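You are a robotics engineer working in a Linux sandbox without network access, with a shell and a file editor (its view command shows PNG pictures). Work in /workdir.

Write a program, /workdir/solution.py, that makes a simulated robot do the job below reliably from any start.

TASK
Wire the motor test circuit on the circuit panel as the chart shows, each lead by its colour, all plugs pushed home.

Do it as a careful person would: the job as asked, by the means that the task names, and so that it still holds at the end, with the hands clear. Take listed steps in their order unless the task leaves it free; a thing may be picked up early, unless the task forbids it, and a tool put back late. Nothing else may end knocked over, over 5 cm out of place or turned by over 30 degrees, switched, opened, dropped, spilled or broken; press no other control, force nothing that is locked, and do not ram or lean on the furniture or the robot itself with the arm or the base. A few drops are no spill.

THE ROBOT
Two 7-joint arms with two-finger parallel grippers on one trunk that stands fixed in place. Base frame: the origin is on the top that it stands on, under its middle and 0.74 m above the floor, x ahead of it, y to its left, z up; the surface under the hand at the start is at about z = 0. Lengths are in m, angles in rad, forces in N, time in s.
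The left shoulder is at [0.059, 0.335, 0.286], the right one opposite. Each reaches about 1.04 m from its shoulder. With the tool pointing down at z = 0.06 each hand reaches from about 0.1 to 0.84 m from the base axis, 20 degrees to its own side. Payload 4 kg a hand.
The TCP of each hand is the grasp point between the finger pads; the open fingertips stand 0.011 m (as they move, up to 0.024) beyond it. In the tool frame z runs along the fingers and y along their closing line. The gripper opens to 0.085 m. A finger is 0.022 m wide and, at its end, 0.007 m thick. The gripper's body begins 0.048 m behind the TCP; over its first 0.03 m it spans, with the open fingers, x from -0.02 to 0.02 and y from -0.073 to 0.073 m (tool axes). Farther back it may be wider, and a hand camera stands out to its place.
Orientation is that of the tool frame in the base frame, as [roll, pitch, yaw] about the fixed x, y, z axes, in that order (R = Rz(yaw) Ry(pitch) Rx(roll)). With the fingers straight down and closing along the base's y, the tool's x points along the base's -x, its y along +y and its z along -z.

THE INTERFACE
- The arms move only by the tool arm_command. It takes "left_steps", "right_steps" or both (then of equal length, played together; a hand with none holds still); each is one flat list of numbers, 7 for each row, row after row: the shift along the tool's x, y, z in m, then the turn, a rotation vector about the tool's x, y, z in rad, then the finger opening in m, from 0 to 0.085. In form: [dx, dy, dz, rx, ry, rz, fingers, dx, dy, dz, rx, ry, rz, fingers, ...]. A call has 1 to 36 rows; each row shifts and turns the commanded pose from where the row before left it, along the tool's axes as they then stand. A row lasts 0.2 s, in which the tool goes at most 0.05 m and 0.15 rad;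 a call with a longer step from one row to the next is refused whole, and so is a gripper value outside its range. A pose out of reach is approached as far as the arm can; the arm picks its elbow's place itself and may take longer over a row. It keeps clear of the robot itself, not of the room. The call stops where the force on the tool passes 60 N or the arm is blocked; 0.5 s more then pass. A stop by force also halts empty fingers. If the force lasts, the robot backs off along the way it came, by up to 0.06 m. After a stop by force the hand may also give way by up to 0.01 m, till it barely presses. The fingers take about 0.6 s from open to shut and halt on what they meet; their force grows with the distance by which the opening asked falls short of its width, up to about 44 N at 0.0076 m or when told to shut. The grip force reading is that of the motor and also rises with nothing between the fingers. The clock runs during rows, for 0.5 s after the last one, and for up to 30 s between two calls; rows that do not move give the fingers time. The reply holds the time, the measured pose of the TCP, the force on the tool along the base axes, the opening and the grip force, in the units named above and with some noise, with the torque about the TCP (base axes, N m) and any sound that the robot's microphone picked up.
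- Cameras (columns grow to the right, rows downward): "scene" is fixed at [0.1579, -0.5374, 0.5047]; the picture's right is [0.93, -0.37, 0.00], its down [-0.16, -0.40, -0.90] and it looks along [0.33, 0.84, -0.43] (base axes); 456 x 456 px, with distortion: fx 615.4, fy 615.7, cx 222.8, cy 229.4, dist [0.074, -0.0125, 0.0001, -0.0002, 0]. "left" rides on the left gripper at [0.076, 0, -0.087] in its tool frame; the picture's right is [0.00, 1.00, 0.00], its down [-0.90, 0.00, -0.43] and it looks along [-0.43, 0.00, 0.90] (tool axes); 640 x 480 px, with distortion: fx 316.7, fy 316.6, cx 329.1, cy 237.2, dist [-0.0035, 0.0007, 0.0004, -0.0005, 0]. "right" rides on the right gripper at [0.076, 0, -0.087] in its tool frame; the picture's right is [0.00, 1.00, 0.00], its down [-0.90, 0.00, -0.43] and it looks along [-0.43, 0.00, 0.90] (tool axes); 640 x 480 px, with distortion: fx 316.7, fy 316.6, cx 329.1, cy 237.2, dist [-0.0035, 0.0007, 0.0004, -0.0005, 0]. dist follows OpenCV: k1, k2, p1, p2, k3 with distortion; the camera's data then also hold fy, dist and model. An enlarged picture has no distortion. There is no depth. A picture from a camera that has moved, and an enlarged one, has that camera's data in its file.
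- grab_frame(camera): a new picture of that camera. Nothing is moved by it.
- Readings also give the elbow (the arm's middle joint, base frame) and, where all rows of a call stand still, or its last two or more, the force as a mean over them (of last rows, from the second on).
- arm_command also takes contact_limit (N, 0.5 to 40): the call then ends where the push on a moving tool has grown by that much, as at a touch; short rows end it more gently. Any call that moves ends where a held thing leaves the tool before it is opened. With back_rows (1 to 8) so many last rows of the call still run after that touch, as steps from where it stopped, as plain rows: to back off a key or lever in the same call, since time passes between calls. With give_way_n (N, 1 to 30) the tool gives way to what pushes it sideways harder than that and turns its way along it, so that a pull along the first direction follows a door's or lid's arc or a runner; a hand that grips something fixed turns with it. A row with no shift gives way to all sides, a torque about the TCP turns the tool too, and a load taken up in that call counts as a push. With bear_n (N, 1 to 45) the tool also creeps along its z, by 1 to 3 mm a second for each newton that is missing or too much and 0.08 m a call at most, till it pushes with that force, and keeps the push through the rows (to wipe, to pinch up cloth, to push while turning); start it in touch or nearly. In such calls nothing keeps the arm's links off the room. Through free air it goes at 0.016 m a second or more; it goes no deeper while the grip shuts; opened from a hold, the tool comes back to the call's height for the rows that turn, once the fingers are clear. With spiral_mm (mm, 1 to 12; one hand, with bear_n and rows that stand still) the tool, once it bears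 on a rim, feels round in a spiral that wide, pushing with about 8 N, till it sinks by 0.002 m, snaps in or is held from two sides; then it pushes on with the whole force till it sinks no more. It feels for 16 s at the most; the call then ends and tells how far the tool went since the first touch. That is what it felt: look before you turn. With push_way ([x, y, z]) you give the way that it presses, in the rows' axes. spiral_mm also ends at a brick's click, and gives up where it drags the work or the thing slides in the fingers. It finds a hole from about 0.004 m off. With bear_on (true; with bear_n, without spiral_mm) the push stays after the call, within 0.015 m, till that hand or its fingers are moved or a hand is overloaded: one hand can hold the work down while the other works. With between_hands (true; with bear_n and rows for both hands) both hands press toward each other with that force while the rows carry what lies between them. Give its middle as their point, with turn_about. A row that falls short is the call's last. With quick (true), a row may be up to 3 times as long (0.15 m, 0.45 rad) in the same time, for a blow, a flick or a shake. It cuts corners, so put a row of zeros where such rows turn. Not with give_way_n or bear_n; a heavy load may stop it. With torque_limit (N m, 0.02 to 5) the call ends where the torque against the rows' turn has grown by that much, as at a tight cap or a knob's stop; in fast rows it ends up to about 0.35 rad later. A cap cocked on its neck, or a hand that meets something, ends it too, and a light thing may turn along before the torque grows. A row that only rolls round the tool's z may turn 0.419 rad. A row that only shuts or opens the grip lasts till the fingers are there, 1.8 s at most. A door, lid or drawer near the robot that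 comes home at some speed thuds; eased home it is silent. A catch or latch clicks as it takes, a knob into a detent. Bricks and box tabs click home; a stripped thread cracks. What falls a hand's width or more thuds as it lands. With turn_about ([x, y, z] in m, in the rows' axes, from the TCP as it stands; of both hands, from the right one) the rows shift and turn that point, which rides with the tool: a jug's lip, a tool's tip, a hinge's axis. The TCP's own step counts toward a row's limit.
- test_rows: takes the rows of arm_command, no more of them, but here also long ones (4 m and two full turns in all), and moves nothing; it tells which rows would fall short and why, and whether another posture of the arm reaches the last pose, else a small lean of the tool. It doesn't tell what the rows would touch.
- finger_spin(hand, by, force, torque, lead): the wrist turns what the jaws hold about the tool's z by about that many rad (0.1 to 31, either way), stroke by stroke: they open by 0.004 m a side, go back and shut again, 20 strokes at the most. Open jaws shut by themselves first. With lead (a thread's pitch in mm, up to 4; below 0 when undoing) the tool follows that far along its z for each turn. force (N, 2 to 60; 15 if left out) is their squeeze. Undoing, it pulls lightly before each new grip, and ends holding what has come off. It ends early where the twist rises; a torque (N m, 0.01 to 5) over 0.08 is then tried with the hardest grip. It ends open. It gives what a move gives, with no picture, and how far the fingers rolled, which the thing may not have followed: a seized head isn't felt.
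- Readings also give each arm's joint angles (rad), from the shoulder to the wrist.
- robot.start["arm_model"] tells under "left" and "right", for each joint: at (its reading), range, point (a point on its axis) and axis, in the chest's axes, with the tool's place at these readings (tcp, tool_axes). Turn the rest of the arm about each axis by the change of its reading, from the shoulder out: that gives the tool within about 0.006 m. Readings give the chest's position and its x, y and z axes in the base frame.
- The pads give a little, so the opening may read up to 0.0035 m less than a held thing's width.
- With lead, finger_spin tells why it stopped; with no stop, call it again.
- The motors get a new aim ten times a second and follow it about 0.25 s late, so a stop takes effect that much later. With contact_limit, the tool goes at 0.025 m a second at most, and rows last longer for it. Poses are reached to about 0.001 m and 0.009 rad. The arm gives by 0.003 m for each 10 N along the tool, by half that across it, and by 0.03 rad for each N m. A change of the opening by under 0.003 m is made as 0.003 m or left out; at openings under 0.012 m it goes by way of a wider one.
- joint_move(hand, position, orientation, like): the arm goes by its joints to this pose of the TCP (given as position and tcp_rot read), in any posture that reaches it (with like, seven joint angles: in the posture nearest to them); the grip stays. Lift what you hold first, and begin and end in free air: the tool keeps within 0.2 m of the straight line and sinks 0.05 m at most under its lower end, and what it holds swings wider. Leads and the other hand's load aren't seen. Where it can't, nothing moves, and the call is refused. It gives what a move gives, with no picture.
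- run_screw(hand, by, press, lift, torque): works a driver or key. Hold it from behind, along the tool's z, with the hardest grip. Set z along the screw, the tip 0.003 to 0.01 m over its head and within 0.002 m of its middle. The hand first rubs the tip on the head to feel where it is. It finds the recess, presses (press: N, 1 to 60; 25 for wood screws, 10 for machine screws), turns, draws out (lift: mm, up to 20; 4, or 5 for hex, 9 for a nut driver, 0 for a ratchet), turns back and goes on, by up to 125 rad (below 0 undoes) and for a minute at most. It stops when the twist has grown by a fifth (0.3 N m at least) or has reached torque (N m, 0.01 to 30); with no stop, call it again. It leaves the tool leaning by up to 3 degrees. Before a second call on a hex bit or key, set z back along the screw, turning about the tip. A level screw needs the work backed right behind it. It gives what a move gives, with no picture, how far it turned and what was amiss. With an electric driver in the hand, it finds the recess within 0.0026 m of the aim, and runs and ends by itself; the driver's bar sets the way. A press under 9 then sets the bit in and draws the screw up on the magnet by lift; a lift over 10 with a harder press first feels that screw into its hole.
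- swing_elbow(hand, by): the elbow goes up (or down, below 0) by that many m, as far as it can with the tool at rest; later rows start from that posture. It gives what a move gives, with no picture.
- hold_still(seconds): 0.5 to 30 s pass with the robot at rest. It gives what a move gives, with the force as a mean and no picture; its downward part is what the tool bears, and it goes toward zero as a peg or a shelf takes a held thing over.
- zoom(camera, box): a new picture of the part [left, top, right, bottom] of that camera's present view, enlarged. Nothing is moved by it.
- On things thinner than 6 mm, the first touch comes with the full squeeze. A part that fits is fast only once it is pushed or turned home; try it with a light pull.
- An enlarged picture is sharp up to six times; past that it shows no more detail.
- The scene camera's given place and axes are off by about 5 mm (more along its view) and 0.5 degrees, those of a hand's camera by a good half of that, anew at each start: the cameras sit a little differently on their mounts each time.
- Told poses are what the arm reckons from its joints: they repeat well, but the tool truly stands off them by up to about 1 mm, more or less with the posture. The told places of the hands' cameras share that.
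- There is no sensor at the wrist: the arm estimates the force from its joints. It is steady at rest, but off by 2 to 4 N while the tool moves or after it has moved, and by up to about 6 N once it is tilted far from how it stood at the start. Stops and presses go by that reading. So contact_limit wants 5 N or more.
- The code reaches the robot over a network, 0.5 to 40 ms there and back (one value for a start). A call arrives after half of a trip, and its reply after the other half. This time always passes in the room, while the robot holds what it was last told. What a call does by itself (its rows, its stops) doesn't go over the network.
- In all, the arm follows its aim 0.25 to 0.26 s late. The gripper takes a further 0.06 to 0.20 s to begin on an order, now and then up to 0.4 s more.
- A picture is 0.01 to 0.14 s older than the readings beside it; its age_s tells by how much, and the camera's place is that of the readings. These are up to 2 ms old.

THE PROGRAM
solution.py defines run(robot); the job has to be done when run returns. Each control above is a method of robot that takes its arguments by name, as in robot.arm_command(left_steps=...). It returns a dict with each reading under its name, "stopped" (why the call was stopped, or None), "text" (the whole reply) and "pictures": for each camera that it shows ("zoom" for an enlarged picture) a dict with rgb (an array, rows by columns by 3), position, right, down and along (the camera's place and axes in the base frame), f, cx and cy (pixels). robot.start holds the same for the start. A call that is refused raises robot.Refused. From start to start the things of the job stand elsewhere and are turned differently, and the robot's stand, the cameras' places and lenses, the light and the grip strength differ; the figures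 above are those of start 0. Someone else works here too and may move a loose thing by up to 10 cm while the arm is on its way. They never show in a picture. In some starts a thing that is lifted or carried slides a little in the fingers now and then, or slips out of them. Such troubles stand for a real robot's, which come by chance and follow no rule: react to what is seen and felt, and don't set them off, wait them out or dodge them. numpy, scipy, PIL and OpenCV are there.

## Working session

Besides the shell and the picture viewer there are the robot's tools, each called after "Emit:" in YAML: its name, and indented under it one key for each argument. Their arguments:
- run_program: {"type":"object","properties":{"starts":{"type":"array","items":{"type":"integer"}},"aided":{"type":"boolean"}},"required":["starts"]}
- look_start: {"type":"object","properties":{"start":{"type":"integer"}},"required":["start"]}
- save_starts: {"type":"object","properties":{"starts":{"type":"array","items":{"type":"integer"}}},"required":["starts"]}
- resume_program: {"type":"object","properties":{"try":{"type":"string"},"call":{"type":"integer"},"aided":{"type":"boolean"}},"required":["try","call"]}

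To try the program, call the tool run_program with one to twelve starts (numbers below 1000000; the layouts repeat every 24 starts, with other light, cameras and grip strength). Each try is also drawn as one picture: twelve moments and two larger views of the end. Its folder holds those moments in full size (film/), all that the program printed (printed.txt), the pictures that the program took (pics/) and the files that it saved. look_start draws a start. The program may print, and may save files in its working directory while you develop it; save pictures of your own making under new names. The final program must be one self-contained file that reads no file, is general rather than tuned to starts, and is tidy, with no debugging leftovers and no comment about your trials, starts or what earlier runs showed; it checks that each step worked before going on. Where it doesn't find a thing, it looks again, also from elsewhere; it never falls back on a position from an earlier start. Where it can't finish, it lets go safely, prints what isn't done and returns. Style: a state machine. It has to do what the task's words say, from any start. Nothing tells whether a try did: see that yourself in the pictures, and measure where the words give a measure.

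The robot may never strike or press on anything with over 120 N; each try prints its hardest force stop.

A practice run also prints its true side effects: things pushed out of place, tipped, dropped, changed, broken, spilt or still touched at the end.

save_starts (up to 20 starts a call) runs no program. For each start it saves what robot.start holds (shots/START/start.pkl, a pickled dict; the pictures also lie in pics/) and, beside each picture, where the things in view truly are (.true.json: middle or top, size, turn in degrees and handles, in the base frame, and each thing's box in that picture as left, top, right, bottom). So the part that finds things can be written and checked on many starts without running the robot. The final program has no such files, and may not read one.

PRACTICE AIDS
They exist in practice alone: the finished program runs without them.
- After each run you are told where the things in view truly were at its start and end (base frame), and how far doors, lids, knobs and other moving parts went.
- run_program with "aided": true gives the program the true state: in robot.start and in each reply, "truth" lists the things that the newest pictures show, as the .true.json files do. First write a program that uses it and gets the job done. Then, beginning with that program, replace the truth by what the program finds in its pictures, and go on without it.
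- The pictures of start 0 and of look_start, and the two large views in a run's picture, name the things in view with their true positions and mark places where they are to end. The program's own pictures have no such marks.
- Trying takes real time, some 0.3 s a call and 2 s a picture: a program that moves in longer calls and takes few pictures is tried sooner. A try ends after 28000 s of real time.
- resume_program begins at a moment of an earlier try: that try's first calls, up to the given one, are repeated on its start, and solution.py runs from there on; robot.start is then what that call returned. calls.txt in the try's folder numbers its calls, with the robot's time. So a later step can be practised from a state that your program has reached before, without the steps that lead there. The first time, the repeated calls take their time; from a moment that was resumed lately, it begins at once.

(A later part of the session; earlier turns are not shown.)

```bash
cd /workdir; cat src/g_job.py
```

```text
# ---------------------------------------------------------------- the job

@dataclass
class Errand:
    """One plug on its way to a socket."""
    colour: str
    socket: str
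    plug: Plug
    pinch: Pinch = None
    direct: bool = True
    layings: int = 0


class Job:
    """The state machine: each state is a method that gives the next state."""

    MOST_STEPS, MOST_TROUBLES = 400, 40

    def __init__(self, robot):
        self.room = Room()
        self.rig = Rig(robot, self.room)
        self.planner = Planner(self.rig)
        self.wiring = None
        self.seated = []
        self.loose = {}
        self.views = []
        self.errand = None
        self.holder, self.held = None, None
        self.failed = []
        self.unchecked = []
        self.retaken = []

    def run(self):
        state, troubles = self.survey, 0
        for _ in range(self.MOST_STEPS):
            try:
                state = state()
            except Trouble as trouble:
                troubles += 1
                print(f"{state.__name__}: {trouble}")
                state = self.recover if self.wiring else state
            if state is None or troubles > self.MOST_TROUBLES:
                break
        self.finish()

    # ------------------------------------------------------------ what is known

    @property
    def standing(self):
        return [Plug(self.room.socket(name), -UP) for name in self.seated]

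    def other_plugs(self, plug=None):
        return self.standing + [each for plugs in self.loose.values() for each in plugs if each is not plug]

    def open_sockets(self, colour):
        return sorted((name for name in self.wiring[colour] if name not in self.seated),
                      key=lambda name: SOCKETS[name][0])

    def colour_of(self, socket):
        return next(colour for colour, ends in self.wiring.items() if socket in ends)

    def leash(self, colour):
        """The top of a lead's seated plug and how far the other plug may go from it."""
        for name in self.wiring[colour]:
            if name in self.seated:
                return self.room.socket(name) + PLUG_BODY * UP, LEASH
        return None

    @property
    def socket_points(self):
        return place(self.room.panel, SOCKET_POINTS)

    def check_hold(self):
        if not 0.004 < self.rig.width(self.holder) < 0.0155:
            raise Trouble(f"the {self.holder} hand does not hold the {self.errand.colour} plug")

    # ------------------------------------------------------------ getting to know the room

    def survey(self):
        """Find the walls, the panel and the chart, roughly."""
        rig, room = self.rig, self.room
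        for hand in OTHER:
            rig.grip(hand, NARROW)
        starts = {hand: rig.pose(hand) for hand in OTHER}
        shifts = ((0, 0, 0), (-0.07, 0, 0), (0.06, -0.04, 0), (-0.07, -0.1, 0), (0, -0.1, 0), (-0.05, -0.2, 0.02),
                  (-0.07, 0.08, 0))
        views = []
        for shift, hand in itertools.product(shifts, OTHER):
            if any(shift):
                found = rig.route(rig.stance(hand), shifted(starts[hand], shift), rig.stance(OTHER[hand]))
                if not found or shift[1 if hand == "left" else 0] > 0:
                    continue
                rig.move(hand, found[0])
            views.append(view := rig.look(hand))
            if hand == "right" or any(shift):
                room.panel = search_panel(view) if room.panel is None else room.panel
                room.chart = search_chart(view) if room.chart is None else room.chart
            self.find_walls(views, hand)
            if room.panel is not None and room.chart is not None and len(room.walls) == 2:
                return self.calibrate
        raise Trouble("the walls, the panel and the chart were not all found")

    def find_walls(self, views, hand):
        """Look for the left wall in the left hand's newest view, and for the back wall in all views."""
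        walls = self.room.walls
        if "left" not in walls and hand == "left":
            offsets = views[-1].eye[1] + 0.05, 1.0
            if wall := find_wall(views[-1:], np.arange(86, 94.1, 0.5), offsets, (-0.62, -0.1), 0.11):
                walls["left"] = wall
        elif "left" in walls and "back" not in walls:
            normal, offset = walls["left"]
            for view in views:
                view.screens += self.room.screens()
            if wall := find_wall(views, [azimuth(normal) - 90], (0.55, 0.95), (-0.6, offset - 0.02), 0.15):
                walls["back"] = wall

    def calibrate(self):
        """Measure how the cameras sit on the hands, from several views of the sockets."""
        rig, room, sightings = self.rig, self.room, []
        for hand, tops in (("right", (180, 90, 0)), ("left", (90, 0, -90))):
            if np.linalg.norm(rig.pose(OTHER[hand])[:2, 3] - room.panel[:2, 3]) < 0.3:
                rig.make_room(OTHER[hand], room.panel[:3, 3])
            for top in tops:
                if rig.take_view(hand, self.socket_points, -UP, 0.27, heading(top)):
                    view = rig.look(hand, self.socket_points, 0.03)
                    pose = search_panel(view, room.panel)
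                    pose = search_panel(rig.look(hand)) if pose is None else pose
                    if pose is not None:
                        if gap(pose, room.panel)[0] > 0.02:
                            sightings.clear()
                        room.panel = pose
                        sightings.append((hand, view, panel_collars(view, pose)))
            rig.raise_elbow(hand)
        counts = [sum(np.isfinite(pixels).sum() // 2 for each, _, pixels in sightings if each == hand)
                  for hand in OTHER]
        if min(counts) < 14:
            raise Trouble("too few sockets were seen")
        mounts, panel, miss = calibrate(sightings, room.panel)
        if miss > 0.2 * MM:
            raise Trouble("the views of the panel disagree")
        rig.mount, room.panel = mounts, panel
        room.labels = photograph_labels([view for _, view, _ in sightings], panel)
        return self.read

    def read(self):
        """Read from the chart which lead joins which sockets."""
        rig, room = self.rig, self.room
        for hand, turn, down in (("left", -15, 45), ("right", 10, 45), ("right", 20, 30), ("left", -25, 30)):
            dots = place(room.chart @ CHART_FACE, DOT_POINTS)
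            corners = place(room.chart @ CHART_FACE, grid((-0.2, 0.2), (0.01, 0.25)).reshape(-1, 3))
            sight = heading(azimuth(room.chart[:3, 1]) + turn, down)
            if not rig.take_view(hand, np.vstack([dots, dots, corners]), sight, 0.34):
                rig.make_room(hand, dots.mean(0))
                continue
            view = rig.look(hand, corners, 0.02)
            chart = search_chart(view)
            if chart is not None:
                room.chart, self.wiring = chart, read_chart(view, chart)
            if self.wiring:
                print("chart:", "; ".join(f"{colour} {a} to {b}" for colour, (a, b) in self.wiring.items()))
                return self.watch
            rig.make_room(hand, dots.mean(0))
        raise Trouble("the chart could not be read")

    # ------------------------------------------------------------ choosing a plug

    def zones(self):
        """Patches of the table to look over, the likeliest first."""
        x, y = self.room.panel[:2, 3]
        beside = (y + PANEL_HALF[0] + self.room.walls["left"][1]) / 2 - 0.03
        patch = grid(np.linspace(-1, 1, 5), np.linspace(-1, 1, 5)).reshape(-1, 3)
        for middle, half in (((0.34, beside, 0), 0.17), ((x, y + 0.08, FACE), 0.14), ((0.22, beside, 0), 0.12),
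                             ((0.5, beside, 0), 0.12), ((x, y - 0.1, FACE), 0.15), ((0.34, beside, 0), 0.1)):
            points = middle + half * patch
            yield points[(self.room.side_distance(points) > 0.02) & (self.room.ground_distance(points) > -MM)]

    def look_over(self, points):
        """Views of these points from both hands."""
        rig = self.rig
        sights = {"right": heading(75, 48), "left": heading(-60, 80)}
        for hand in OTHER:
            rig.raise_elbow(hand)
        stuck = [hand for hand in OTHER if not rig.take_view(hand, points, sights[hand], 0.38)]
        for hand in stuck:
            rig.take_view(hand, points, sights[hand], 0.34)
        for hand in OTHER:
            rig.unroll(hand)
        self.relocate_panel(*sorted(OTHER, key=lambda hand: -rig.camera(hand).shows(self.socket_points).sum()))
        return [rig.look(hand, points, 0.05) for hand in OTHER]

    def relocate_panel(self, *hands):
        """Measure the panel's pose anew with the first of these hands' cameras that shows it; gives that view."""
        hands = [hand for hand in hands if self.rig.camera(hand).shows(self.socket_points).sum() > 1]
        for points, hand in itertools.product((self.socket_points, None), hands):
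            view = self.rig.look(hand, points, 0.03)
            if (pose := locate_panel(view, self.room.panel, self.room.labels)) is not None:
                self.room.panel = pose
                return view
        return None

    def find_panel(self, busy):
        """Measure the panel's pose with a busy hand's camera, else with the other hand's; gives that view."""
        if view := self.relocate_panel(busy):
            return view
        free = OTHER[busy]
        sight = heading(azimuth(self.room.panel[:3, 3] - self.rig.pose(free)[:3, 3]), 60)
        self.rig.take_view(free, self.socket_points, sight, 0.3)
        return self.relocate_panel(free)

    def watch(self):
        """Find the loose plugs and choose the next one; a lead that is begun comes first."""
        if "pop" in self.rig.heard:
            self.unchecked = sorted({*self.unchecked, *self.seated})
            self.rig.heard.remove("pop")
        if self.unchecked:
            return self.inspect
        if len(self.seated) == 2 * len(self.wiring):
            return None
        begun = [name for name in self.seated if self.open_sockets(self.colour_of(name))]
        urgent = [name for name in begun if self.retaken.count(name) < 3]
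        for points in self.zones():
            self.views = self.look_over(points)
            self.loose = {colour: find_plugs(self.views, colour, self.room, self.standing)[:count]
                          for colour in self.wiring if (count := len(self.open_sockets(colour)))}
            self.errand = self.choose([self.colour_of(name) for name in urgent] or list(self.loose))
            if self.errand:
                return self.approach
        if urgent:
            self.errand = Errand(self.colour_of(urgent[0]), urgent[0], Plug(self.room.socket(urgent[0]), -UP))
            return self.unplug
        self.unchecked = [name for colour in self.wiring for name in self.open_sockets(colour)]
        self.failed.clear()
        self.retaken.clear()
        raise Trouble("no plug was found that a hand can take")

    def crowding(self, colour, plug):
        """How much of other leads lies on and beside a plug's sleeve."""
        aside = unit(np.cross(plug.axis, UP))
        points = plug.at(np.arange(-0.016, 0.03, 0.002))[:, None] + np.outer(np.arange(-7, 8) * 0.002, aside)
        return self.views[0].sample(self.views[0].foreign(colour), points).mean()

    def choose(self, colours):
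        """An errand for one of these leads: straight to a socket if that can be done, else to a better place.

        A lead that spans the panel comes last, as its cord will lie over other sockets.
        """
        def cost(colour, plug):
            span = np.linalg.norm(np.subtract(*(SOCKETS[name] for name in self.wiring[colour])))
            return (np.linalg.norm(plug.middle - self.room.panel[:3, 3]) + 2 * self.crowding(colour, plug)
                    - 0.3 * plug.match + 0.15 * len(self.failures_near(plug)) + 0.6 * (span > 0.15))

        plugs = sorted(((colour, plug) for colour in colours for plug in self.loose[colour]),
                       key=lambda pair: cost(*pair))
        for direct, margin in ((True, MM), (False, MM), (True, -0.008), (False, -0.008)):
            for colour, plug in plugs:
                socket = self.open_sockets(colour)[0]
                if pinch := self.find_pinch(colour, socket, plug, direct, margin):
                    return Errand(colour, socket, plug, pinch, direct)
        return None

    def failures_near(self, plug):
        return [pinch for each, pinch in self.failed if np.linalg.norm(each.middle - plug.middle) < 0.015]

    def has_room(self, plug, grip, margin):
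        """Whether the gripper keeps this margin to the other plugs on its last way to a grip."""
        return grip is not None and plug_clearance([grip, grip @ motion(-0.012 * UP)],
                                                   self.other_plugs(plug)) >= margin

    def find_pinch(self, colour, socket, plug, direct, margin):
        rig, failed, tries = self.rig, self.failures_near(plug), {hand: 0 for hand in OTHER}
        if len(failed) >= 5 or direct and sum(pinch.bite == BITE for pinch in failed) >= 2:
            return None
        aside = functools.cache(lambda hand: (rig.way_out(hand, plug.front) or (None, rig.stance(hand)))[1])
        for pinch in pinches(plug, direct):
            if pinch in failed or tries[pinch.hand] >= 8:
                continue
            grip, stance = pinch.pose(plug, self.room), rig.stance(pinch.hand)
            if not self.has_room(plug, grip, margin) or not self.planner.reach_down(stance, grip, None):
                continue
            tries[pinch.hand] += 1
            taker = rig.stance(OTHER[pinch.hand])
            found = (self.planner.reach_down(stance, grip, taker)
                     or self.planner.reach_down(stance, grip, taker := aside(taker.hand)))
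            if found and (not direct or self.planner.meeting(found[1], between_jaws(plug.moved(inverse(grip))),
                                                             taker, socket, self.standing, self.leash(colour))):
                return pinch
        return None

    # ------------------------------------------------------------ moving a plug

    def with_room(self, hand, point, plan):
        """What plan, a function of both arms' stances, gives; the other hand makes room if need be."""
        rig = self.rig
        if not (found := plan(rig.stance(hand), rig.stance(OTHER[hand]))):
            rig.make_room(OTHER[hand], point)
            if not (found := plan(rig.stance(hand), rig.stance(OTHER[hand]))):
                rig.raise_elbow(hand)
                found = plan(rig.stance(hand), rig.stance(OTHER[hand]))
        return found

    def look_closely(self, hand, colour, seen):
        """The plug under a hand, measured anew; if it is doubtful, the hand looks from a second place."""
        rig, room, pose = self.rig, self.room, self.rig.pose(hand)
        views = [rig.look(hand, seen.ends, 0.02), *self.views]
        plug = find_again(views, colour, room, self.standing, seen)
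< truncated lines 306-404 >
            rig.go(taker, rig.pose(giver) @ meeting.takeover.pose(self.held) @ APPROACH)
            if not (plug := self.measure_held(taker, attempt > 0)):
                twists.append(meeting.takeover.twist)
            elif found := self.takeover_grip(meeting.takeover.twist, plug):
                break
            rig.back_off(taker)
        else:
            raise Trouble(f"the {errand.colour} plug is not offered well")
        path, grip = found
        rig.move(taker, path)
        rig.line(taker, grip, 0.004, contact_limit=9)
        rig.trim(taker, grip)
        held = between_jaws(plug.moved(inverse(rig.pose(taker))))
        rig.grip(taker, 0)
        if not 0.007 < rig.width(taker) < 0.0135:
            raise Trouble(f"the {taker} hand missed the plug")
        self.holder, self.held = taker, held
        rig.grip(giver, NARROW)
        rig.line(giver, rig.pose(giver) @ HOVER, 0.02)
        self.check_hold()
        self.failed.pop()
        return self.insert

    def insert(self):
        """Carry the plug over its socket, clear that of cords, push the plug home and let it go."""
        rig, errand, hand = self.rig, self.errand, self.holder
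        avoided, strokes, pushes = [], 0, 0
        for attempt in range(10):
            socket = self.room.socket(errand.socket)
            found = self.with_room(hand, socket, lambda arm, other: self.planner.insertion(
                arm, self.held, errand.socket, self.standing, other, self.leash(errand.colour), avoided))
            if not found or pushes > 3:
                break
            path, camera = found
            rig.move(hand, path)
            self.check_hold()
            if not (view := self.find_panel(hand)):
                avoided.append(camera)
                continue
            if np.linalg.norm(self.room.socket(errand.socket) - socket) > 0.01:
                continue
            self.view_from_side(attempt - strokes)
            if not self.measure_held(hand, attempt - strokes > 1):
                continue
            if not rig.trace(rig.stance(hand), chain(rig.pose(hand), self.over_socket(0, camera)), None):
                continue
            if cord := strokes < 4 and self.cord_in_way(view, pushes > 0):
                self.push_aside(camera, *cord, turned=strokes == 2)
                strokes += 1
                continue
            if pushes:
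                self.push_aside(camera, heading(camera + 90 + 90 * pushes), 0, turned=False)
            self.unchecked = [errand.socket]
            if self.feel_in(camera) and self.push_home() and (self.held_height < 0.0022 or pushes > 1):
                return self.let_stand
            self.draw_out()
            avoided += [camera] * (pushes > 0)
            pushes += 1
        self.failed.append((errand.plug, errand.pinch))
        raise Trouble(f"the {errand.colour} plug did not go into {errand.socket}")

    def over_socket(self, height, camera):
        return self.planner.upright(self.held, self.errand.socket, height, camera)

    @property
    def held_height(self):
        return place(self.rig.pose(self.holder), self.held.front)[2] - FACE

    def cord_in_way(self, view, suspected):
        """Where a cord lies across the errand's socket; unless one is suspected, the free hand has to see it too."""
        socket = self.room.socket(self.errand.socket)
        if not (cord := cord_across([view], socket)):
            return None
        second = self.rig.look(OTHER[self.holder], socket[None], 0.03)
        if second.shows(socket + 0.012 * LIES[:24]).all():
            return cord_across([view, second], socket)
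        return cord if suspected else None

    def push_aside(self, camera, way, distance, turned):
        """Let the pin push a cord off the socket: the way that has more room, or else, if turned, the other."""
        rig, hand = self.rig, self.holder
        onward, back = (self.planner.stroke(self.held, self.errand.socket, camera, sign * way, sign * distance,
                                            self.standing) for sign in (1, -1))
        stroke = onward if (len(onward) + 2 * distance / MM + 2 > len(back)) != turned else back
        if stroke:
            rig.line(hand, shifted(stroke[0], 0.006 * UP), 0.015)
            rig.play(hand, stroke, contact_limit=8)
            rig.line(hand, shifted(rig.pose(hand), 0.012 * UP), 0.006)

    def feel_in(self, camera):
        """Feel for the hole with light touches of the pin; tells whether the pin went in."""
        rig, hand = self.rig, self.holder
        above, inside = self.over_socket(PIN + 0.004, camera), self.over_socket(PIN - 0.005, camera)
        rig.line(hand, above, 0.015)
        for offset in place(on_table(0, 0, np.radians(camera)), PROBES):
            start = shifted(above, offset)
            if self.held_height < PIN + 0.003:
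                rig.move(hand, chain(rig.pose(hand), shifted(rig.pose(hand), 0.004 * UP), start, pace=0.005))
            rig.trim(hand, start)
            rig.play(hand, sweep(start, shifted(inside, offset), 0.002), contact_limit=7)
            if not PIN - 0.0018 < self.held_height < PIN + 0.0025:
                return self.held_height < PIN
        return False

    def push_home(self):
        """Press the held plug down, harder each time, till it is heard to snap in; tells whether it did.

        The hand gives way sideways, so that the pin does not jam.
        """
        rig, still, way = self.rig, [np.zeros(6)] * 8, self.held.axis.tolist()
        rig.heard.discard("snap")
        for force in (16, 21, 26, 32):
            rig.command(self.holder, still, bear_n=force, push_way=way, give_way_n=2)
            self.check_hold()
            if "snap" in rig.heard or not -0.005 < self.held_height < PIN - 0.0018:
                break
        rig.command(self.holder, still, bear_n=2, push_way=way)
        return "snap" in rig.heard

    def draw_out(self):
        """Draw the held plug up out of its socket."""
        rig, pose = self.rig, self.rig.pose(self.holder)
        rig.move(self.holder, chain(pose, shifted(pose, 0.02 * UP), pace=0.005)
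                 + chain(shifted(pose, 0.02 * UP), shifted(pose, 0.07 * UP), pace=0.015))
        self.check_hold()
        self.unchecked = []
        rig.heard.discard("pop")

    def let_stand(self):
        """Let go of a plug that is home; after the last one, all are to be checked."""
        self.seated.append(self.errand.socket)
        self.unchecked = list(self.seated) if len(self.seated) == 2 * len(self.wiring) else []
        print(f"{self.errand.colour} plug is in {self.errand.socket}")
        self.release()
        return self.watch

    def release(self):
        """Open the holding hand and draw it back, away from the cord and up out of its reach."""
        rig, hand = self.rig, self.holder
        rig.grip(hand, NARROW)
        self.holder = self.held = None
        pose = rig.pose(hand)
        path = chain(pose, pose @ motion((0.004, 0, -0.03)), raised(pose @ motion((0.02, 0, -0.08))), pace=0.02)
        if rig.trace(rig.stance(hand), path, rig.stance(OTHER[hand])):
            rig.move(hand, path)
        rig.back_off(hand)
        pose = rig.pose(hand)
        path = sweep(pose, shifted(pose, max(0.23 - pose[2, 3], 0.01) * UP), 0.025)
        if rig.trace(rig.stance(hand), path, rig.stance(OTHER[hand])):
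            rig.play(hand, path)

    def lay_down(self):
        """Put the held plug down at a place where it is easy to take."""
        rig, errand, hand = self.rig, self.errand, self.holder
        errand.layings += 1
        found = errand.layings < 3 and self.with_room(
            hand, rig.pose(hand)[:3, 3], lambda arm, other: self.planner.laying(
                arm, self.held, other, self.other_plugs(errand.plug), self.leash(errand.colour),
                [plug for plug, _ in self.failed]))
        if found:
            path, pose = found
            rig.move(hand, path)
            rig.play(hand, sweep(rig.pose(hand), pose, 0.005), contact_limit=8)
            if gap(rig.pose(hand), pose)[0] > 0.025:
                self.failed.append((self.held.moved(pose), None))
                raise Trouble("the hand met something on its way down")
        else:
            self.sink(hand)
        self.release()
        return self.watch

    def sink(self, hand):
        """Lower the held plug as far as there is room under the hand."""
        rig, stance = self.rig, self.rig.stance(hand)
        for depth in np.arange(self.held.moved(stance.pose).ends[:, 2].min() - 0.004, 0.01, -0.008):
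            path = sweep(stance.pose, shifted(stance.pose, -depth * UP), 0.005)
            if plug_clearance(path, self.standing) > 0.004 and rig.trace(stance, path, rig.stance(OTHER[hand])):
                rig.play(hand, path, contact_limit=7)
                return

    def free_hands(self):
        """Draw both hands back; they open, unless one still holds a plug that is not in a socket."""
        rig = self.rig
        if self.holder and (rig.width(self.holder) < 0.003 or self.unchecked):
            self.holder = self.held = None
        for hand in sorted(OTHER, key=lambda each: each == self.holder):
            if hand != self.holder:
                rig.grip(hand, NARROW)
            rig.back_off(hand)

    def recover(self):
        """Free the hands after a step has failed.

        A plug that is still held is to be put down; on the spot, if the panel has been drawn along.
        """
        self.free_hands()
        if not self.holder:
            return self.watch
        before = self.room.panel
        self.find_panel(self.holder)
        if gap(self.room.panel, before)[0] > 0.02:
            self.errand.layings = 2
        return self.lay_down

    # ------------------------------------------------------------ plugs that stand in sockets

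    def take_standing(self, hands):
        """Shut one of these hands on the errand's plug where it stands, from a new side each time."""
        rig, errand = self.rig, self.errand
        self.held = Plug(np.array([0.003, 0, FINGERTIP + 0.012]), heading(0, -75))
        self.retaken.append(errand.socket)
        first = 135 * self.retaken.count(errand.socket)
        for hand, camera in itertools.product(hands, range(first, first + 360, 45)):
            grip = self.over_socket(errand.plug.front[2] - FACE, camera)
            others = [plug for plug in self.standing if np.linalg.norm(plug.front - errand.plug.front) > 0.015]
            if plug_clearance([grip], others) > 0.002 and self.planner.reach_down(rig.stance(hand), grip, None):
                if found := self.with_room(hand, errand.plug.front,
                                           lambda arm, other: self.planner.reach_down(arm, grip, other)):
                    break
        else:
            raise Trouble(f"the plug in {errand.socket} cannot be reached")
        rig.move(hand, found[0])
        if self.relocate_panel(hand):
            grip = self.over_socket(errand.plug.front[2] - FACE, camera)
        rig.line(hand, grip, 0.005, contact_limit=8)
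        self.unchecked = [errand.socket]
        rig.grip(hand, 0)
        if not 0.008 < rig.width(hand) < 0.0128:
            raise Trouble(f"the fingers did not shut on the plug in {errand.socket} alone")
        self.holder = hand

    def unplug(self):
        """Take a lead's first plug out again and draw the lead aside, as its other plug cannot be taken."""
        self.take_standing(["left"])
        self.seated.remove(self.errand.socket)
        self.failed.clear()
        self.draw_out()
        self.rig.make_room(self.holder, self.room.panel[:3, 3])
        self.check_hold()
        return self.lay_down

    # ------------------------------------------------------------ the end

    def inspect(self):
        """Look whether plugs stand in the sockets that are still to be checked, and are home.

        A plug that has snapped in counts as home unless it is seen to stand high or to be gone.
        """
        rig, room, heights, empty = self.rig, self.room, {}, set()

        def is_home(name):
            return name in self.seated and name not in empty and heights.get(name, 0) < 0.0055

        for hand, turn, down in (("right", 35, 48), ("left", -45, 48), ("right", 80, 42), ("left", -80, 42),
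                                 ("right", 0, 55), ("left", 0, 55)):
            doubtful = [name for name in self.unchecked if name not in empty
                        and (name not in heights or name in self.seated and not is_home(name))]
            if not doubtful:
                break
            points = np.array([room.socket(name) + height * UP for name in doubtful for height in (0.003, 0.03)])
            sight = heading(azimuth(room.panel[:3, 1]) + turn, down)
            rig.make_room(OTHER[hand], room.panel[:3, 3])
            if not rig.take_view(hand, points, sight, 0.28) or not self.relocate_panel(hand):
                continue
            for name in doubtful:
                view = rig.look(hand, Plug(room.socket(name), -UP).ends, 0.015)
                if (height := standing_height(view, self.colour_of(name), room.socket(name))) is not None:
                    heights[name] = min(height, heights.get(name, 1))
                elif np.isfinite(find_discs(view, room.panel, [SOCKETS[name]], COLLAR)).all():
                    empty.add(name)
        self.seated = [name for name in self.seated if name not in self.unchecked or is_home(name)]
        self.unchecked = [name for name in heights if name not in self.seated and name not in empty]
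        if not self.unchecked:
            return self.watch
        name = self.unchecked[0]
        self.errand = Errand(self.colour_of(name), name, Plug(room.socket(name) + heights[name] * UP, -UP))
        return self.press

    def press(self):
        """Take a plug that stands in its socket without being home, and push it down or put it in anew."""
        self.take_standing(["right", "left"])
        if self.push_home():
            return self.let_stand
        self.draw_out()
        return self.insert

    def finish(self):
        """Leave the hands empty and clear, and tell what is not done."""
        for step in (self.free_hands, self.lay_down, self.release):
            if self.room.panel is not None and (self.holder or step == self.free_hands):
                try:
                    step()
                except Trouble as trouble:
                    print(f"finish: {trouble}")
        missing = [f"{colour} plug in {name}" for colour in self.wiring or () for name in self.open_sockets(colour)]
        missing += [f"check of {name}" for name in self.unchecked]
        if not self.wiring:
            print("not done: the chart was not read, and no lead is wired")
        else:
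            print(f"not done: {', '.join(missing)}" if missing else "done: all plugs are home")


def run(robot):
    Job(robot).run()
```

```bash
cd /workdir; sed -n 300,408p src/g_job.py
```

```text
    def look_closely(self, hand, colour, seen):
        """The plug under a hand, measured anew; if it is doubtful, the hand looks from a second place."""
        rig, room, pose = self.rig, self.room, self.rig.pose(hand)
        views = [rig.look(hand, seen.ends, 0.02), *self.views]
        plug = find_again(views, colour, room, self.standing, seen)
        if plug and plug.match > 0.42 and in_stereo(views, plug):
            return plug
        for shift in ((-0.03, 0.045, -0.01), (-0.03, -0.045, -0.01), (-0.055, 0, -0.01)):
            path = chain(pose, pose @ motion(shift), pose, pace=0.02)
            if rig.trace(rig.stance(hand), path, rig.stance(OTHER[hand])):
                rig.line(hand, pose @ motion(shift), 0.02)
                views[1:] = [rig.look(hand, seen.ends, 0.02)]
                rig.line(hand, pose, 0.02)
                return find_again(views, colour, room, self.standing, seen) or plug
        return plug

    def approach(self):
        """Go over the chosen plug and look at it closely; choose anew if it lies otherwise."""
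        rig, room = self.rig, self.room
        for _ in range(3):
            errand, seen = self.errand, self.errand.plug
            hand, grip = errand.pinch.hand, errand.pinch.pose(seen, room)
            self.failed.append((seen, errand.pinch))
            found = self.with_room(hand, seen.front, lambda arm, other: self.planner.reach_down(arm, grip, other))
            if not found:
                raise Trouble("the way to the plug is not free")
            rig.move(hand, found[0])
            if not (plug := self.look_closely(hand, errand.colour, seen)):
                raise Trouble(f"the {errand.colour} plug is not where it was seen")
            errand.plug = plug
            self.loose[errand.colour] = [plug] + [
                each for each in self.loose[errand.colour]
                if each is not seen and np.linalg.norm(each.middle - plug.middle) > 0.009]
            if np.linalg.norm(plug.ends - seen.ends, axis=1).max() > 0.015:
                self.failed.pop()
            elif (grip := errand.pinch.pose(plug, room)) is not None and self.with_room(
                    hand, plug.front, lambda arm, other: rig.trace(arm, chain(arm.pose, grip), other)):
                return self.pick
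            rig.back_off(hand)
            self.errand = self.choose([errand.colour])
            if not self.errand:
                break
        raise Trouble("no grip was found for the plug")

    def pick(self):
        """Take the plug under the hand and lift it."""
        rig, errand, hand = self.rig, self.errand, self.errand.pinch.hand
        grip = errand.pinch.pose(errand.plug, self.room)
        rig.line(hand, grip @ motion(-0.016 * UP), 0.005, contact_limit=10)
        if rig.play(hand, sweep(rig.pose(hand), grip, 0.004), contact_limit=8):
            rig.line(hand, rig.pose(hand) @ motion(-1.5 * MM * UP))
        if place(inverse(grip), rig.pose(hand)[:3, 3])[2] < -0.0045:
            raise Trouble("the fingers landed on something")
        held = between_jaws(errand.plug.moved(inverse(rig.pose(hand))))
        rig.grip(hand, 0)
        if not 0.004 < rig.width(hand) < 0.0128:
            raise Trouble(f"the fingers did not shut on the {errand.colour} plug alone")
        self.holder, self.held = hand, held
        rig.move(hand, chain(rig.pose(hand), grip @ HOVER, raised(grip @ HOVER), pace=0.02))
        self.check_hold()
        return self.hand_over if errand.direct and rig.width(hand) > 0.0085 else self.lay_down

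    def measure_held(self, first, lenient):
        """Where the held plug is, trusting the first hand's camera most; None if it is not seen."""
        rig, pose = self.rig, self.rig.pose(self.holder)
        expected = self.held.moved(pose)
        views = [rig.look(hand, expected.ends, 0.012) for hand in (first, OTHER[first])]
        plug = refit_plug(views, self.errand.colour, expected, pose[:3, 1], lenient)
        if plug is not None:
            self.held = between_jaws(plug.moved(inverse(pose)))
        return plug

    def view_from_side(self, attempt):
        """Let the free hand's camera see the held plug about along the line of the jaws, anew at each attempt."""
        rig, pose, hand = self.rig, self.rig.pose(self.holder), OTHER[self.holder]
        side = pose[:3, 1] * np.sign(pose[:3, 1] @ (pose[:3, 3] - rig.pose(hand)[:3, 3]))
        turn, down = ((0, 35), (25, 45), (-25, 28))[attempt % 3]
        watched = self.held.moved(pose).at(np.linspace(-0.04, 0.005, 6))
        rig.take_view(hand, watched, heading(azimuth(side) + turn, down), 0.25)

    def takeover_grip(self, twist, plug):
        """The taker's path to just behind the held plug, and its grip; or None."""
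        rig, giver = self.rig, self.rig.stance(self.holder)
        taker = rig.stance(OTHER[self.holder])
        for lean in (20, 15, 10, 4):
            if (grip := Takeover(twist, lean).pose(self.held)) is not None:
                grip = shifted(giver.pose @ grip, plug.front - place(giver.pose, self.held.front))
                path = chain(taker.pose, grip @ APPROACH, grip @ motion((0.004, 0, -0.012)), pace=0.02)
                if rig.trace(taker, path + [grip], giver):
                    return path, grip
        return None

    def hand_over(self):
        """Pass the plug to the other hand, which takes it from behind."""
        rig, errand, giver, taker = self.rig, self.errand, self.holder, OTHER[self.holder]
        twists = []
        for attempt in range(3):
            takeovers = [each for each in TAKEOVERS + STRAIGHT_TAKEOVERS if each.twist not in twists]
            meeting = self.with_room(giver, rig.pose(giver)[:3, 3], lambda arm, other: self.planner.meeting(
                arm, self.held, other, errand.socket, self.standing, self.leash(errand.colour), takeovers))
            if not meeting:
                raise Trouble("the hands cannot meet")
            rig.move(giver, meeting.path)
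            self.check_hold()
            rig.go(taker, rig.pose(giver) @ meeting.takeover.pose(self.held) @ APPROACH)
            if not (plug := self.measure_held(taker, attempt > 0)):
                twists.append(meeting.takeover.twist)
            elif found := self.takeover_grip(meeting.takeover.twist, plug):
```

```bash
cd /workdir; cat src/f_plans.py
```

```text
# ---------------------------------------------------------------- grips and plans

BITE = 0.007
HOVER = motion((0, 0, -0.07))
APPROACH = motion((0.025, 0, -0.045))
SAFE_HEIGHT = 0.16
LEASH = 0.265
# Places round a socket's middle at which the pin feels for the hole.
PROBES = [MM * reach * heading(turn)
          for reach, turns in ((0, [0]), (1.3, (0, 180, 240, 120, 60, 300)), (2.4, (180, 0))) for turn in turns]
JAW_BOXES = np.vstack([HAND_BOXES, gripper_boxes(SLEEVE)[:FINGER_BOXES]])
JAW_POINTS = box_points(JAW_BOXES[[0, 1, 2, 3, -4, -3]], 0.004)
BODY_POINTS = box_points(HAND_BOXES[FINGER_BOXES:], 0.012)


def raised(pose):
    return shifted(pose, max(SAFE_HEIGHT - pose[2, 3], 0.01) * UP)


def plug_clearance(poses, plugs):
    """How near the gripper comes to any of the plugs."""
    if not plugs:
        return 1.0
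    behind, radius = MM * np.array([(-14, 2), (-7, 2), (3, 5.5), (11, 5.5), (19, 5.5), (27, 4), (33, 3)]).T
    points = np.array([plug.at(behind) for plug in plugs])
    return min((box_distance(place(inverse(pose), points), HAND_BOXES) - radius).min() for pose in poses)


@dataclass(frozen=True)
class Pinch:
    """A way to take a lying plug from above.

    side is 1 with the camera over the pin and -1 with it over the cord. The tool leans toward
    the cord, rolls round the plug and is skewed against it by so many degrees, and its pads
    reach as far as bite behind the sleeve's front face.
    """
    hand: str
    side: int
    lean: float
    roll: float
    skew: float
    bite: float

    @property
    def cost(self):
        return (0.8 * (self.hand == "right") + 0.35 * (self.side < 0) + abs(self.lean) / 40
                + min(abs(self.roll) / 20, 0.6) + abs(self.skew) / 25 + 30 * max(self.bite - 0.022, 0))

    def pose(self, plug, room):
        """The tool's pose, as deep as the ground allows, or None."""
        over = rotate(across(UP, plug.axis), plug.axis, self.roll)
        axis, lean = rotate(plug.axis, over, self.skew), np.radians(self.lean)
        down, onward = np.sin(lean) * axis - np.cos(lean) * over, np.cos(lean) * axis + np.sin(lean) * over
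        tip = plug.at(self.bite) + 0.011 * onward if lean >= 0 else plug.at(self.bite - 0.022) - 0.011 * onward
        for depth in np.arange(5, 1.9, -0.25) * MM:
            pose = frame(tip + (depth / np.cos(lean) - FINGERTIP) * down, down, self.side * onward)
            if room.ground_distance(place(pose, FINGER_POINTS)).min() > (0.8 if self.roll else 1.4) * MM:
                return pose
        return None


def pinches(plug, for_hand_over):
    """The ways to take a plug, the most promising first."""
    rolls = (0, -8, 8) if abs(plug.axis[2]) < 0.5 else range(-150, 181, 30)
    shapes = ((0, 10, 20, 30, 45), rolls, (0, -10, 10), [BITE]) if for_hand_over else (
        (0, -20, 20, -40, 40, 60), rolls, (0, -20, 20), (0.022, 0.012, 0.034))
    return sorted(itertools.starmap(Pinch, itertools.product(OTHER, (1, -1), *shapes)), key=lambda each: each.cost)


def between_jaws(plug):
    """A plug in tool axes, as the jaws set it when they shut."""
    return Plug(plug.front * (1, 0, 1), unit(plug.axis * (1, 0, 1)))


@dataclass(frozen=True)
class Takeover:
    """A way to take a held plug from behind.

    The taker's camera is twisted round the plug, away from the giver, and its tool leans
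    against the plug, by so many degrees.
    """
    twist: float
    lean: float

    @property
    def cost(self):
        return 0.3 * bool(self.twist) + abs(self.twist) / 400 + abs(self.lean - 20) / 50

    def plug_frame(self, held):
        return frame(held.front, held.axis, rotate(across(-UP, held.axis), held.axis, self.twist))

    def pose(self, held):
        """The taker's pose in the giver's tool axes, or None if the hands would meet."""
        grip = self.plug_frame(held) @ motion(turn=(0, -np.radians(self.lean), 0)) @ motion(-FINGERTIP * UP)
        for stick_out in np.arange(11.5, 16.6, 0.5) * MM:
            pose = shifted(grip, -stick_out * held.axis)
            if box_distance(place(pose, JAW_POINTS), JAW_BOXES).min() > 1.8 * MM:
                gaps = [box_distance(place(each, BODY_POINTS), HAND_BOXES).min() for each in (pose, pose @ APPROACH)]
                return pose if min(gaps) > 0.008 else None
        return None


TAKEOVERS, STRAIGHT_TAKEOVERS = ([Takeover(twist, lean) for twist in (0, -60, 60, -80, 80, -110, 110) for lean in leans]
                                 for leans in ((20, 10), (4,)))


def winding(poses, anchor):
    """By how many degrees a held cord, which leaves opposite the camera, is wound round the hand after these poses."""
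    turns = [(azimuth(pose[:3, 3] - anchor) - azimuth(pose[:3, 0]) + 180) % 360 - 180 for pose in poses]
    return abs(np.degrees(np.unwrap(np.radians(turns))[-1]))


@dataclass
class Meeting:
    """How a plug changes hands: the giver's path and the taker's grip."""
    path: list
    takeover: Takeover


class Planner:
    """Finds moves that the arms can make, without moving them."""

    def __init__(self, rig):
        self.rig, self.room = rig, rig.room

    def reach_down(self, stance, grip, other):
        """The path to over a grip near the table, and the stance when lifted again; or None."""
        rig, top = self.rig, raised(grip @ HOVER)
        if not rig.arms[stance.hand].within_reach(np.array([grip, grip @ HOVER, top])).all():
            return None
        if rig.clearance([grip], other, None) < 0 or not (found := rig.route(stance, top, other)):
            return None
        lifted = rig.trace(found[1], chain(top, grip @ HOVER, grip, grip @ HOVER, top), other)
        return lifted and (found[0] + chain(top, grip @ HOVER), lifted)

    def upright(self, held, socket, height, camera):
        """The tool's pose that holds a plug's front face so high over a socket, its camera at an azimuth."""
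        wanted = frame(self.room.socket(socket) + height * UP, -UP, heading(camera))
        return wanted @ inverse(frame(held.front, held.axis, heading(0)))

    def insertion(self, stance, held, socket, seated, other, leash, tried=()):
        """The path to over a socket and the camera's azimuth there, or None.

        The cord leaves the fingers opposite the camera. It should go off the panel, toward the
        rest of the lead if that still lies beside the panel, and not wind round the hand.
        """
        def cost(camera):
            top = self.upright(held, socket, 0.075, camera)
            return (abs(camera - best) + 20 * (round(camera - best) % 30 > 0)
                    + 3 * (max(winding([top], leash[0]) - 95, 0) if leash else 0)
                    + 500 * sum(angle_between(heading(camera), heading(old)) < 45 for old in tried))

        outward = (0 if leash else -1, np.sign(SOCKETS[socket][1]), 0)
        best, wound = azimuth(-self.room.panel[:3, :3] @ outward), None
        for camera in sorted(best + np.arange(-165, 181, 15), key=cost):
            top, home = (self.upright(held, socket, height, camera) for height in (0.075, 0))
            if not self.rig.arms[stance.hand].within_reach(home) or plug_clearance([home], seated) < 0.002:
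                continue
            found = self.rig.route(stance, top, other, leash)
            if found and self.rig.trace(found[1], chain(top, home, home @ HOVER), other):
                if not leash or winding([stance.pose, *found[0]], leash[0]) < 185:
                    return found[0], camera
                wound = wound or (found[0], camera)
        return wound

    def stroke(self, held, socket, camera, way, distance, seated):
        """The poses that draw the pin that way over a socket, just clear of the face, from before a cord on."""
        poses, low = [], self.upright(held, socket, PIN + 0.0014, camera)
        for reach in np.arange(distance - 0.0055, 0.026, 0.002):
            pose, pin = shifted(low, reach * way), self.room.socket(socket) + reach * way + 0.007 * UP
            if (self.room.ground_distance(pin[None])[0] < 0.004 or plug_clearance([pose], seated) < MM
                    or any(np.linalg.norm(pin - plug.front) < 0.016 for plug in seated)):
                break
            poses.append(pose)
        return poses

    def meeting_frames(self, giver):
        """Plug frames for a handover, with x toward the taker's camera, and their costs."""
        edge = place(self.room.panel, (-PANEL_HALF[0], 0, 0))[1]
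        sign = 1 if giver == "left" else -1
        x, y, z, turn, pitch, roll = np.array(list(itertools.product(
            (0.28, 0.32, 0.36, 0.40, 0.44), np.arange(-0.24, 0.121, 0.04), (0.17, 0.21),
            (-45, -20, 0, 20, 45), (10, 25, 40), (-45, -22, 0, 22, 45)))).T
        frames = np.tile(np.eye(4), (len(x), 1, 1))
        angles = np.column_stack([90 * sign + turn, 90 + pitch, 180 + roll])
        frames[:, :3, :3] = Rotation.from_euler("ZYZ", angles, degrees=True).as_matrix()
        frames[:, :3, 3] = np.column_stack([x, edge + y, z])
        costs = (4 * np.abs(x - 0.36) + 2.5 * np.abs(y - 0.12) + 4 * (z - 0.17) + np.abs(turn) / 100
                 + np.abs(pitch - 25) / 100 + np.abs(roll) / 200)
        return frames, costs

    def meeting(self, giver, held, taker, socket, seated, leash, takeovers=TAKEOVERS):
        """A handover, from the stances giver and taker, after which the plug can go into its socket."""
        rig, options = self.rig, []
        frames, costs = self.meeting_frames(giver.hand)
        costs += 0.15 * np.random.default_rng(0).random(len(costs))
        if leash:
            costs[np.linalg.norm(frames[:, :3, 3] - leash[0], axis=1) > leash[1]] = np.inf
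        for takeover in takeovers:
            if (grip := takeover.pose(held)) is None:
                continue
            gives = frames @ inverse(takeover.plug_frame(held))
            total, fit = costs + takeover.cost, np.isfinite(costs)
            for hand, poses in ((giver.hand, gives), (giver.hand, gives @ HOVER),
                                (taker.hand, gives @ grip), (taker.hand, gives @ grip @ APPROACH)):
                wrists = poses[:, :3, 3] - 0.31 * poses[:, :3, 2]
                fit &= rig.arms[hand].within_reach(poses) & (self.room.side_distance(wrists) > 0.07)
                fit &= poses[:, 2, 2] < -0.25
                total += np.maximum(poses[:, 2, 2] + 0.65, 0)
            best = np.flatnonzero(fit)[np.argsort(total[fit])][:400]
            for rank, index in enumerate(best[np.unique(np.geomspace(1, len(best), 24).astype(int) - 1)]
                                         if len(best) else []):
                options.append((total[index] + 0.03 * rank, gives[index], grip, takeover))
        for _, give, grip, takeover in sorted(options, key=lambda option: option[0])[:60]:
            take = give @ grip
            if rig.clearance([give, take], None, 0.1).min() < 0:
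                continue
            path, giving = rig.route(giver, give, taker, leash) or (None, None)
            near = giving and rig.route(taker, take @ APPROACH, giving)
            taking = near and rig.trace(near[1], chain(take @ APPROACH, take), giving)
            gone = taking and rig.trace(giving, chain(give, give @ HOVER), taking)
            if gone and self.insertion(taking, held.moved(inverse(grip)), socket, seated, gone, leash):
                return Meeting(path, takeover)
        return None

    def laying(self, stance, held, other, others, leash, avoid):
        """The path to over a free place where a held plug is easy to take, and the pose that lays it there."""
        rig = self.rig
        edge = place(self.room.panel, (-PANEL_HALF[0], 0, 0))[1]
        now, options = held.moved(stance.pose), []
        for x, y, yaw in itertools.product(np.arange(0.24, 0.47, 0.03), edge + np.arange(0.05, 0.25, 0.03),
                                           range(0, 360, 30)):
            plug = Plug(np.array([x, y, SLEEVE / 2 + MM]), heading(yaw))
            if leash and np.linalg.norm(plug.at(PLUG_BODY) - leash[0]) > leash[1] - 0.02:
                continue
            away = unit((plug.front - leash[0]) * (1, 1, 0)) if leash else heading(135)
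            space = min([np.linalg.norm(plug.middle - each.middle) for each in [*others, *avoid]] + [0.07])
            options.append((angle_between(plug.axis, away) / 120 + angle_between(plug.axis, now.axis) / 300
                            + 3 * abs(x - 0.36) + 2 * abs(y - edge - 0.14) - 25 * space, plug))
        options = [plug for _, plug in sorted(options, key=lambda option: option[0]) if self.is_handy(plug)][:40]
        poses = []
        for pitch, plug, side in itertools.product((0, 15, 30, 50, 75), options, (1, -1)):
            rise = max((PIN * np.sin(np.radians(pitch)) - 0.003), 0)
            wanted = frame(plug.front + rise * UP, heading(azimuth(plug.axis), pitch), np.cross(UP, plug.axis))
            poses.append(wanted @ inverse(frame(held.front, held.axis, np.array([0, side, 0]))))
        lowest = now.ends[now.ends[:, 2].argmin()]
        poses += [shifted(stance.pose, plug.front + rise * UP - lowest) for rise in (0, 0.02) for plug in options]
        for pose in poses:
            if pose[2, 2] > -0.4 or rig.clearance([pose], other, None) < 0 or plug_clearance([pose], others) < 0:
                continue
            top = raised(pose @ HOVER)
            found = rig.route(stance, top, other, leash)
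            if found and rig.trace(found[1], chain(top, pose, pose @ HOVER), other):
                return found[0], pose
        return None

    def is_handy(self, plug):
        """Whether the left hand can take a plug that lies so, with its tool upright."""
        grip = frame(plug.front + 0.02 * UP, -UP, plug.axis)
        return (self.rig.arms["left"].within_reach(np.array([grip, shifted(grip, 0.02 * heading(180))])).all()
                and self.room.side_distance(plug.front[None] + 0.1 * UP)[0] > 0.11)
```

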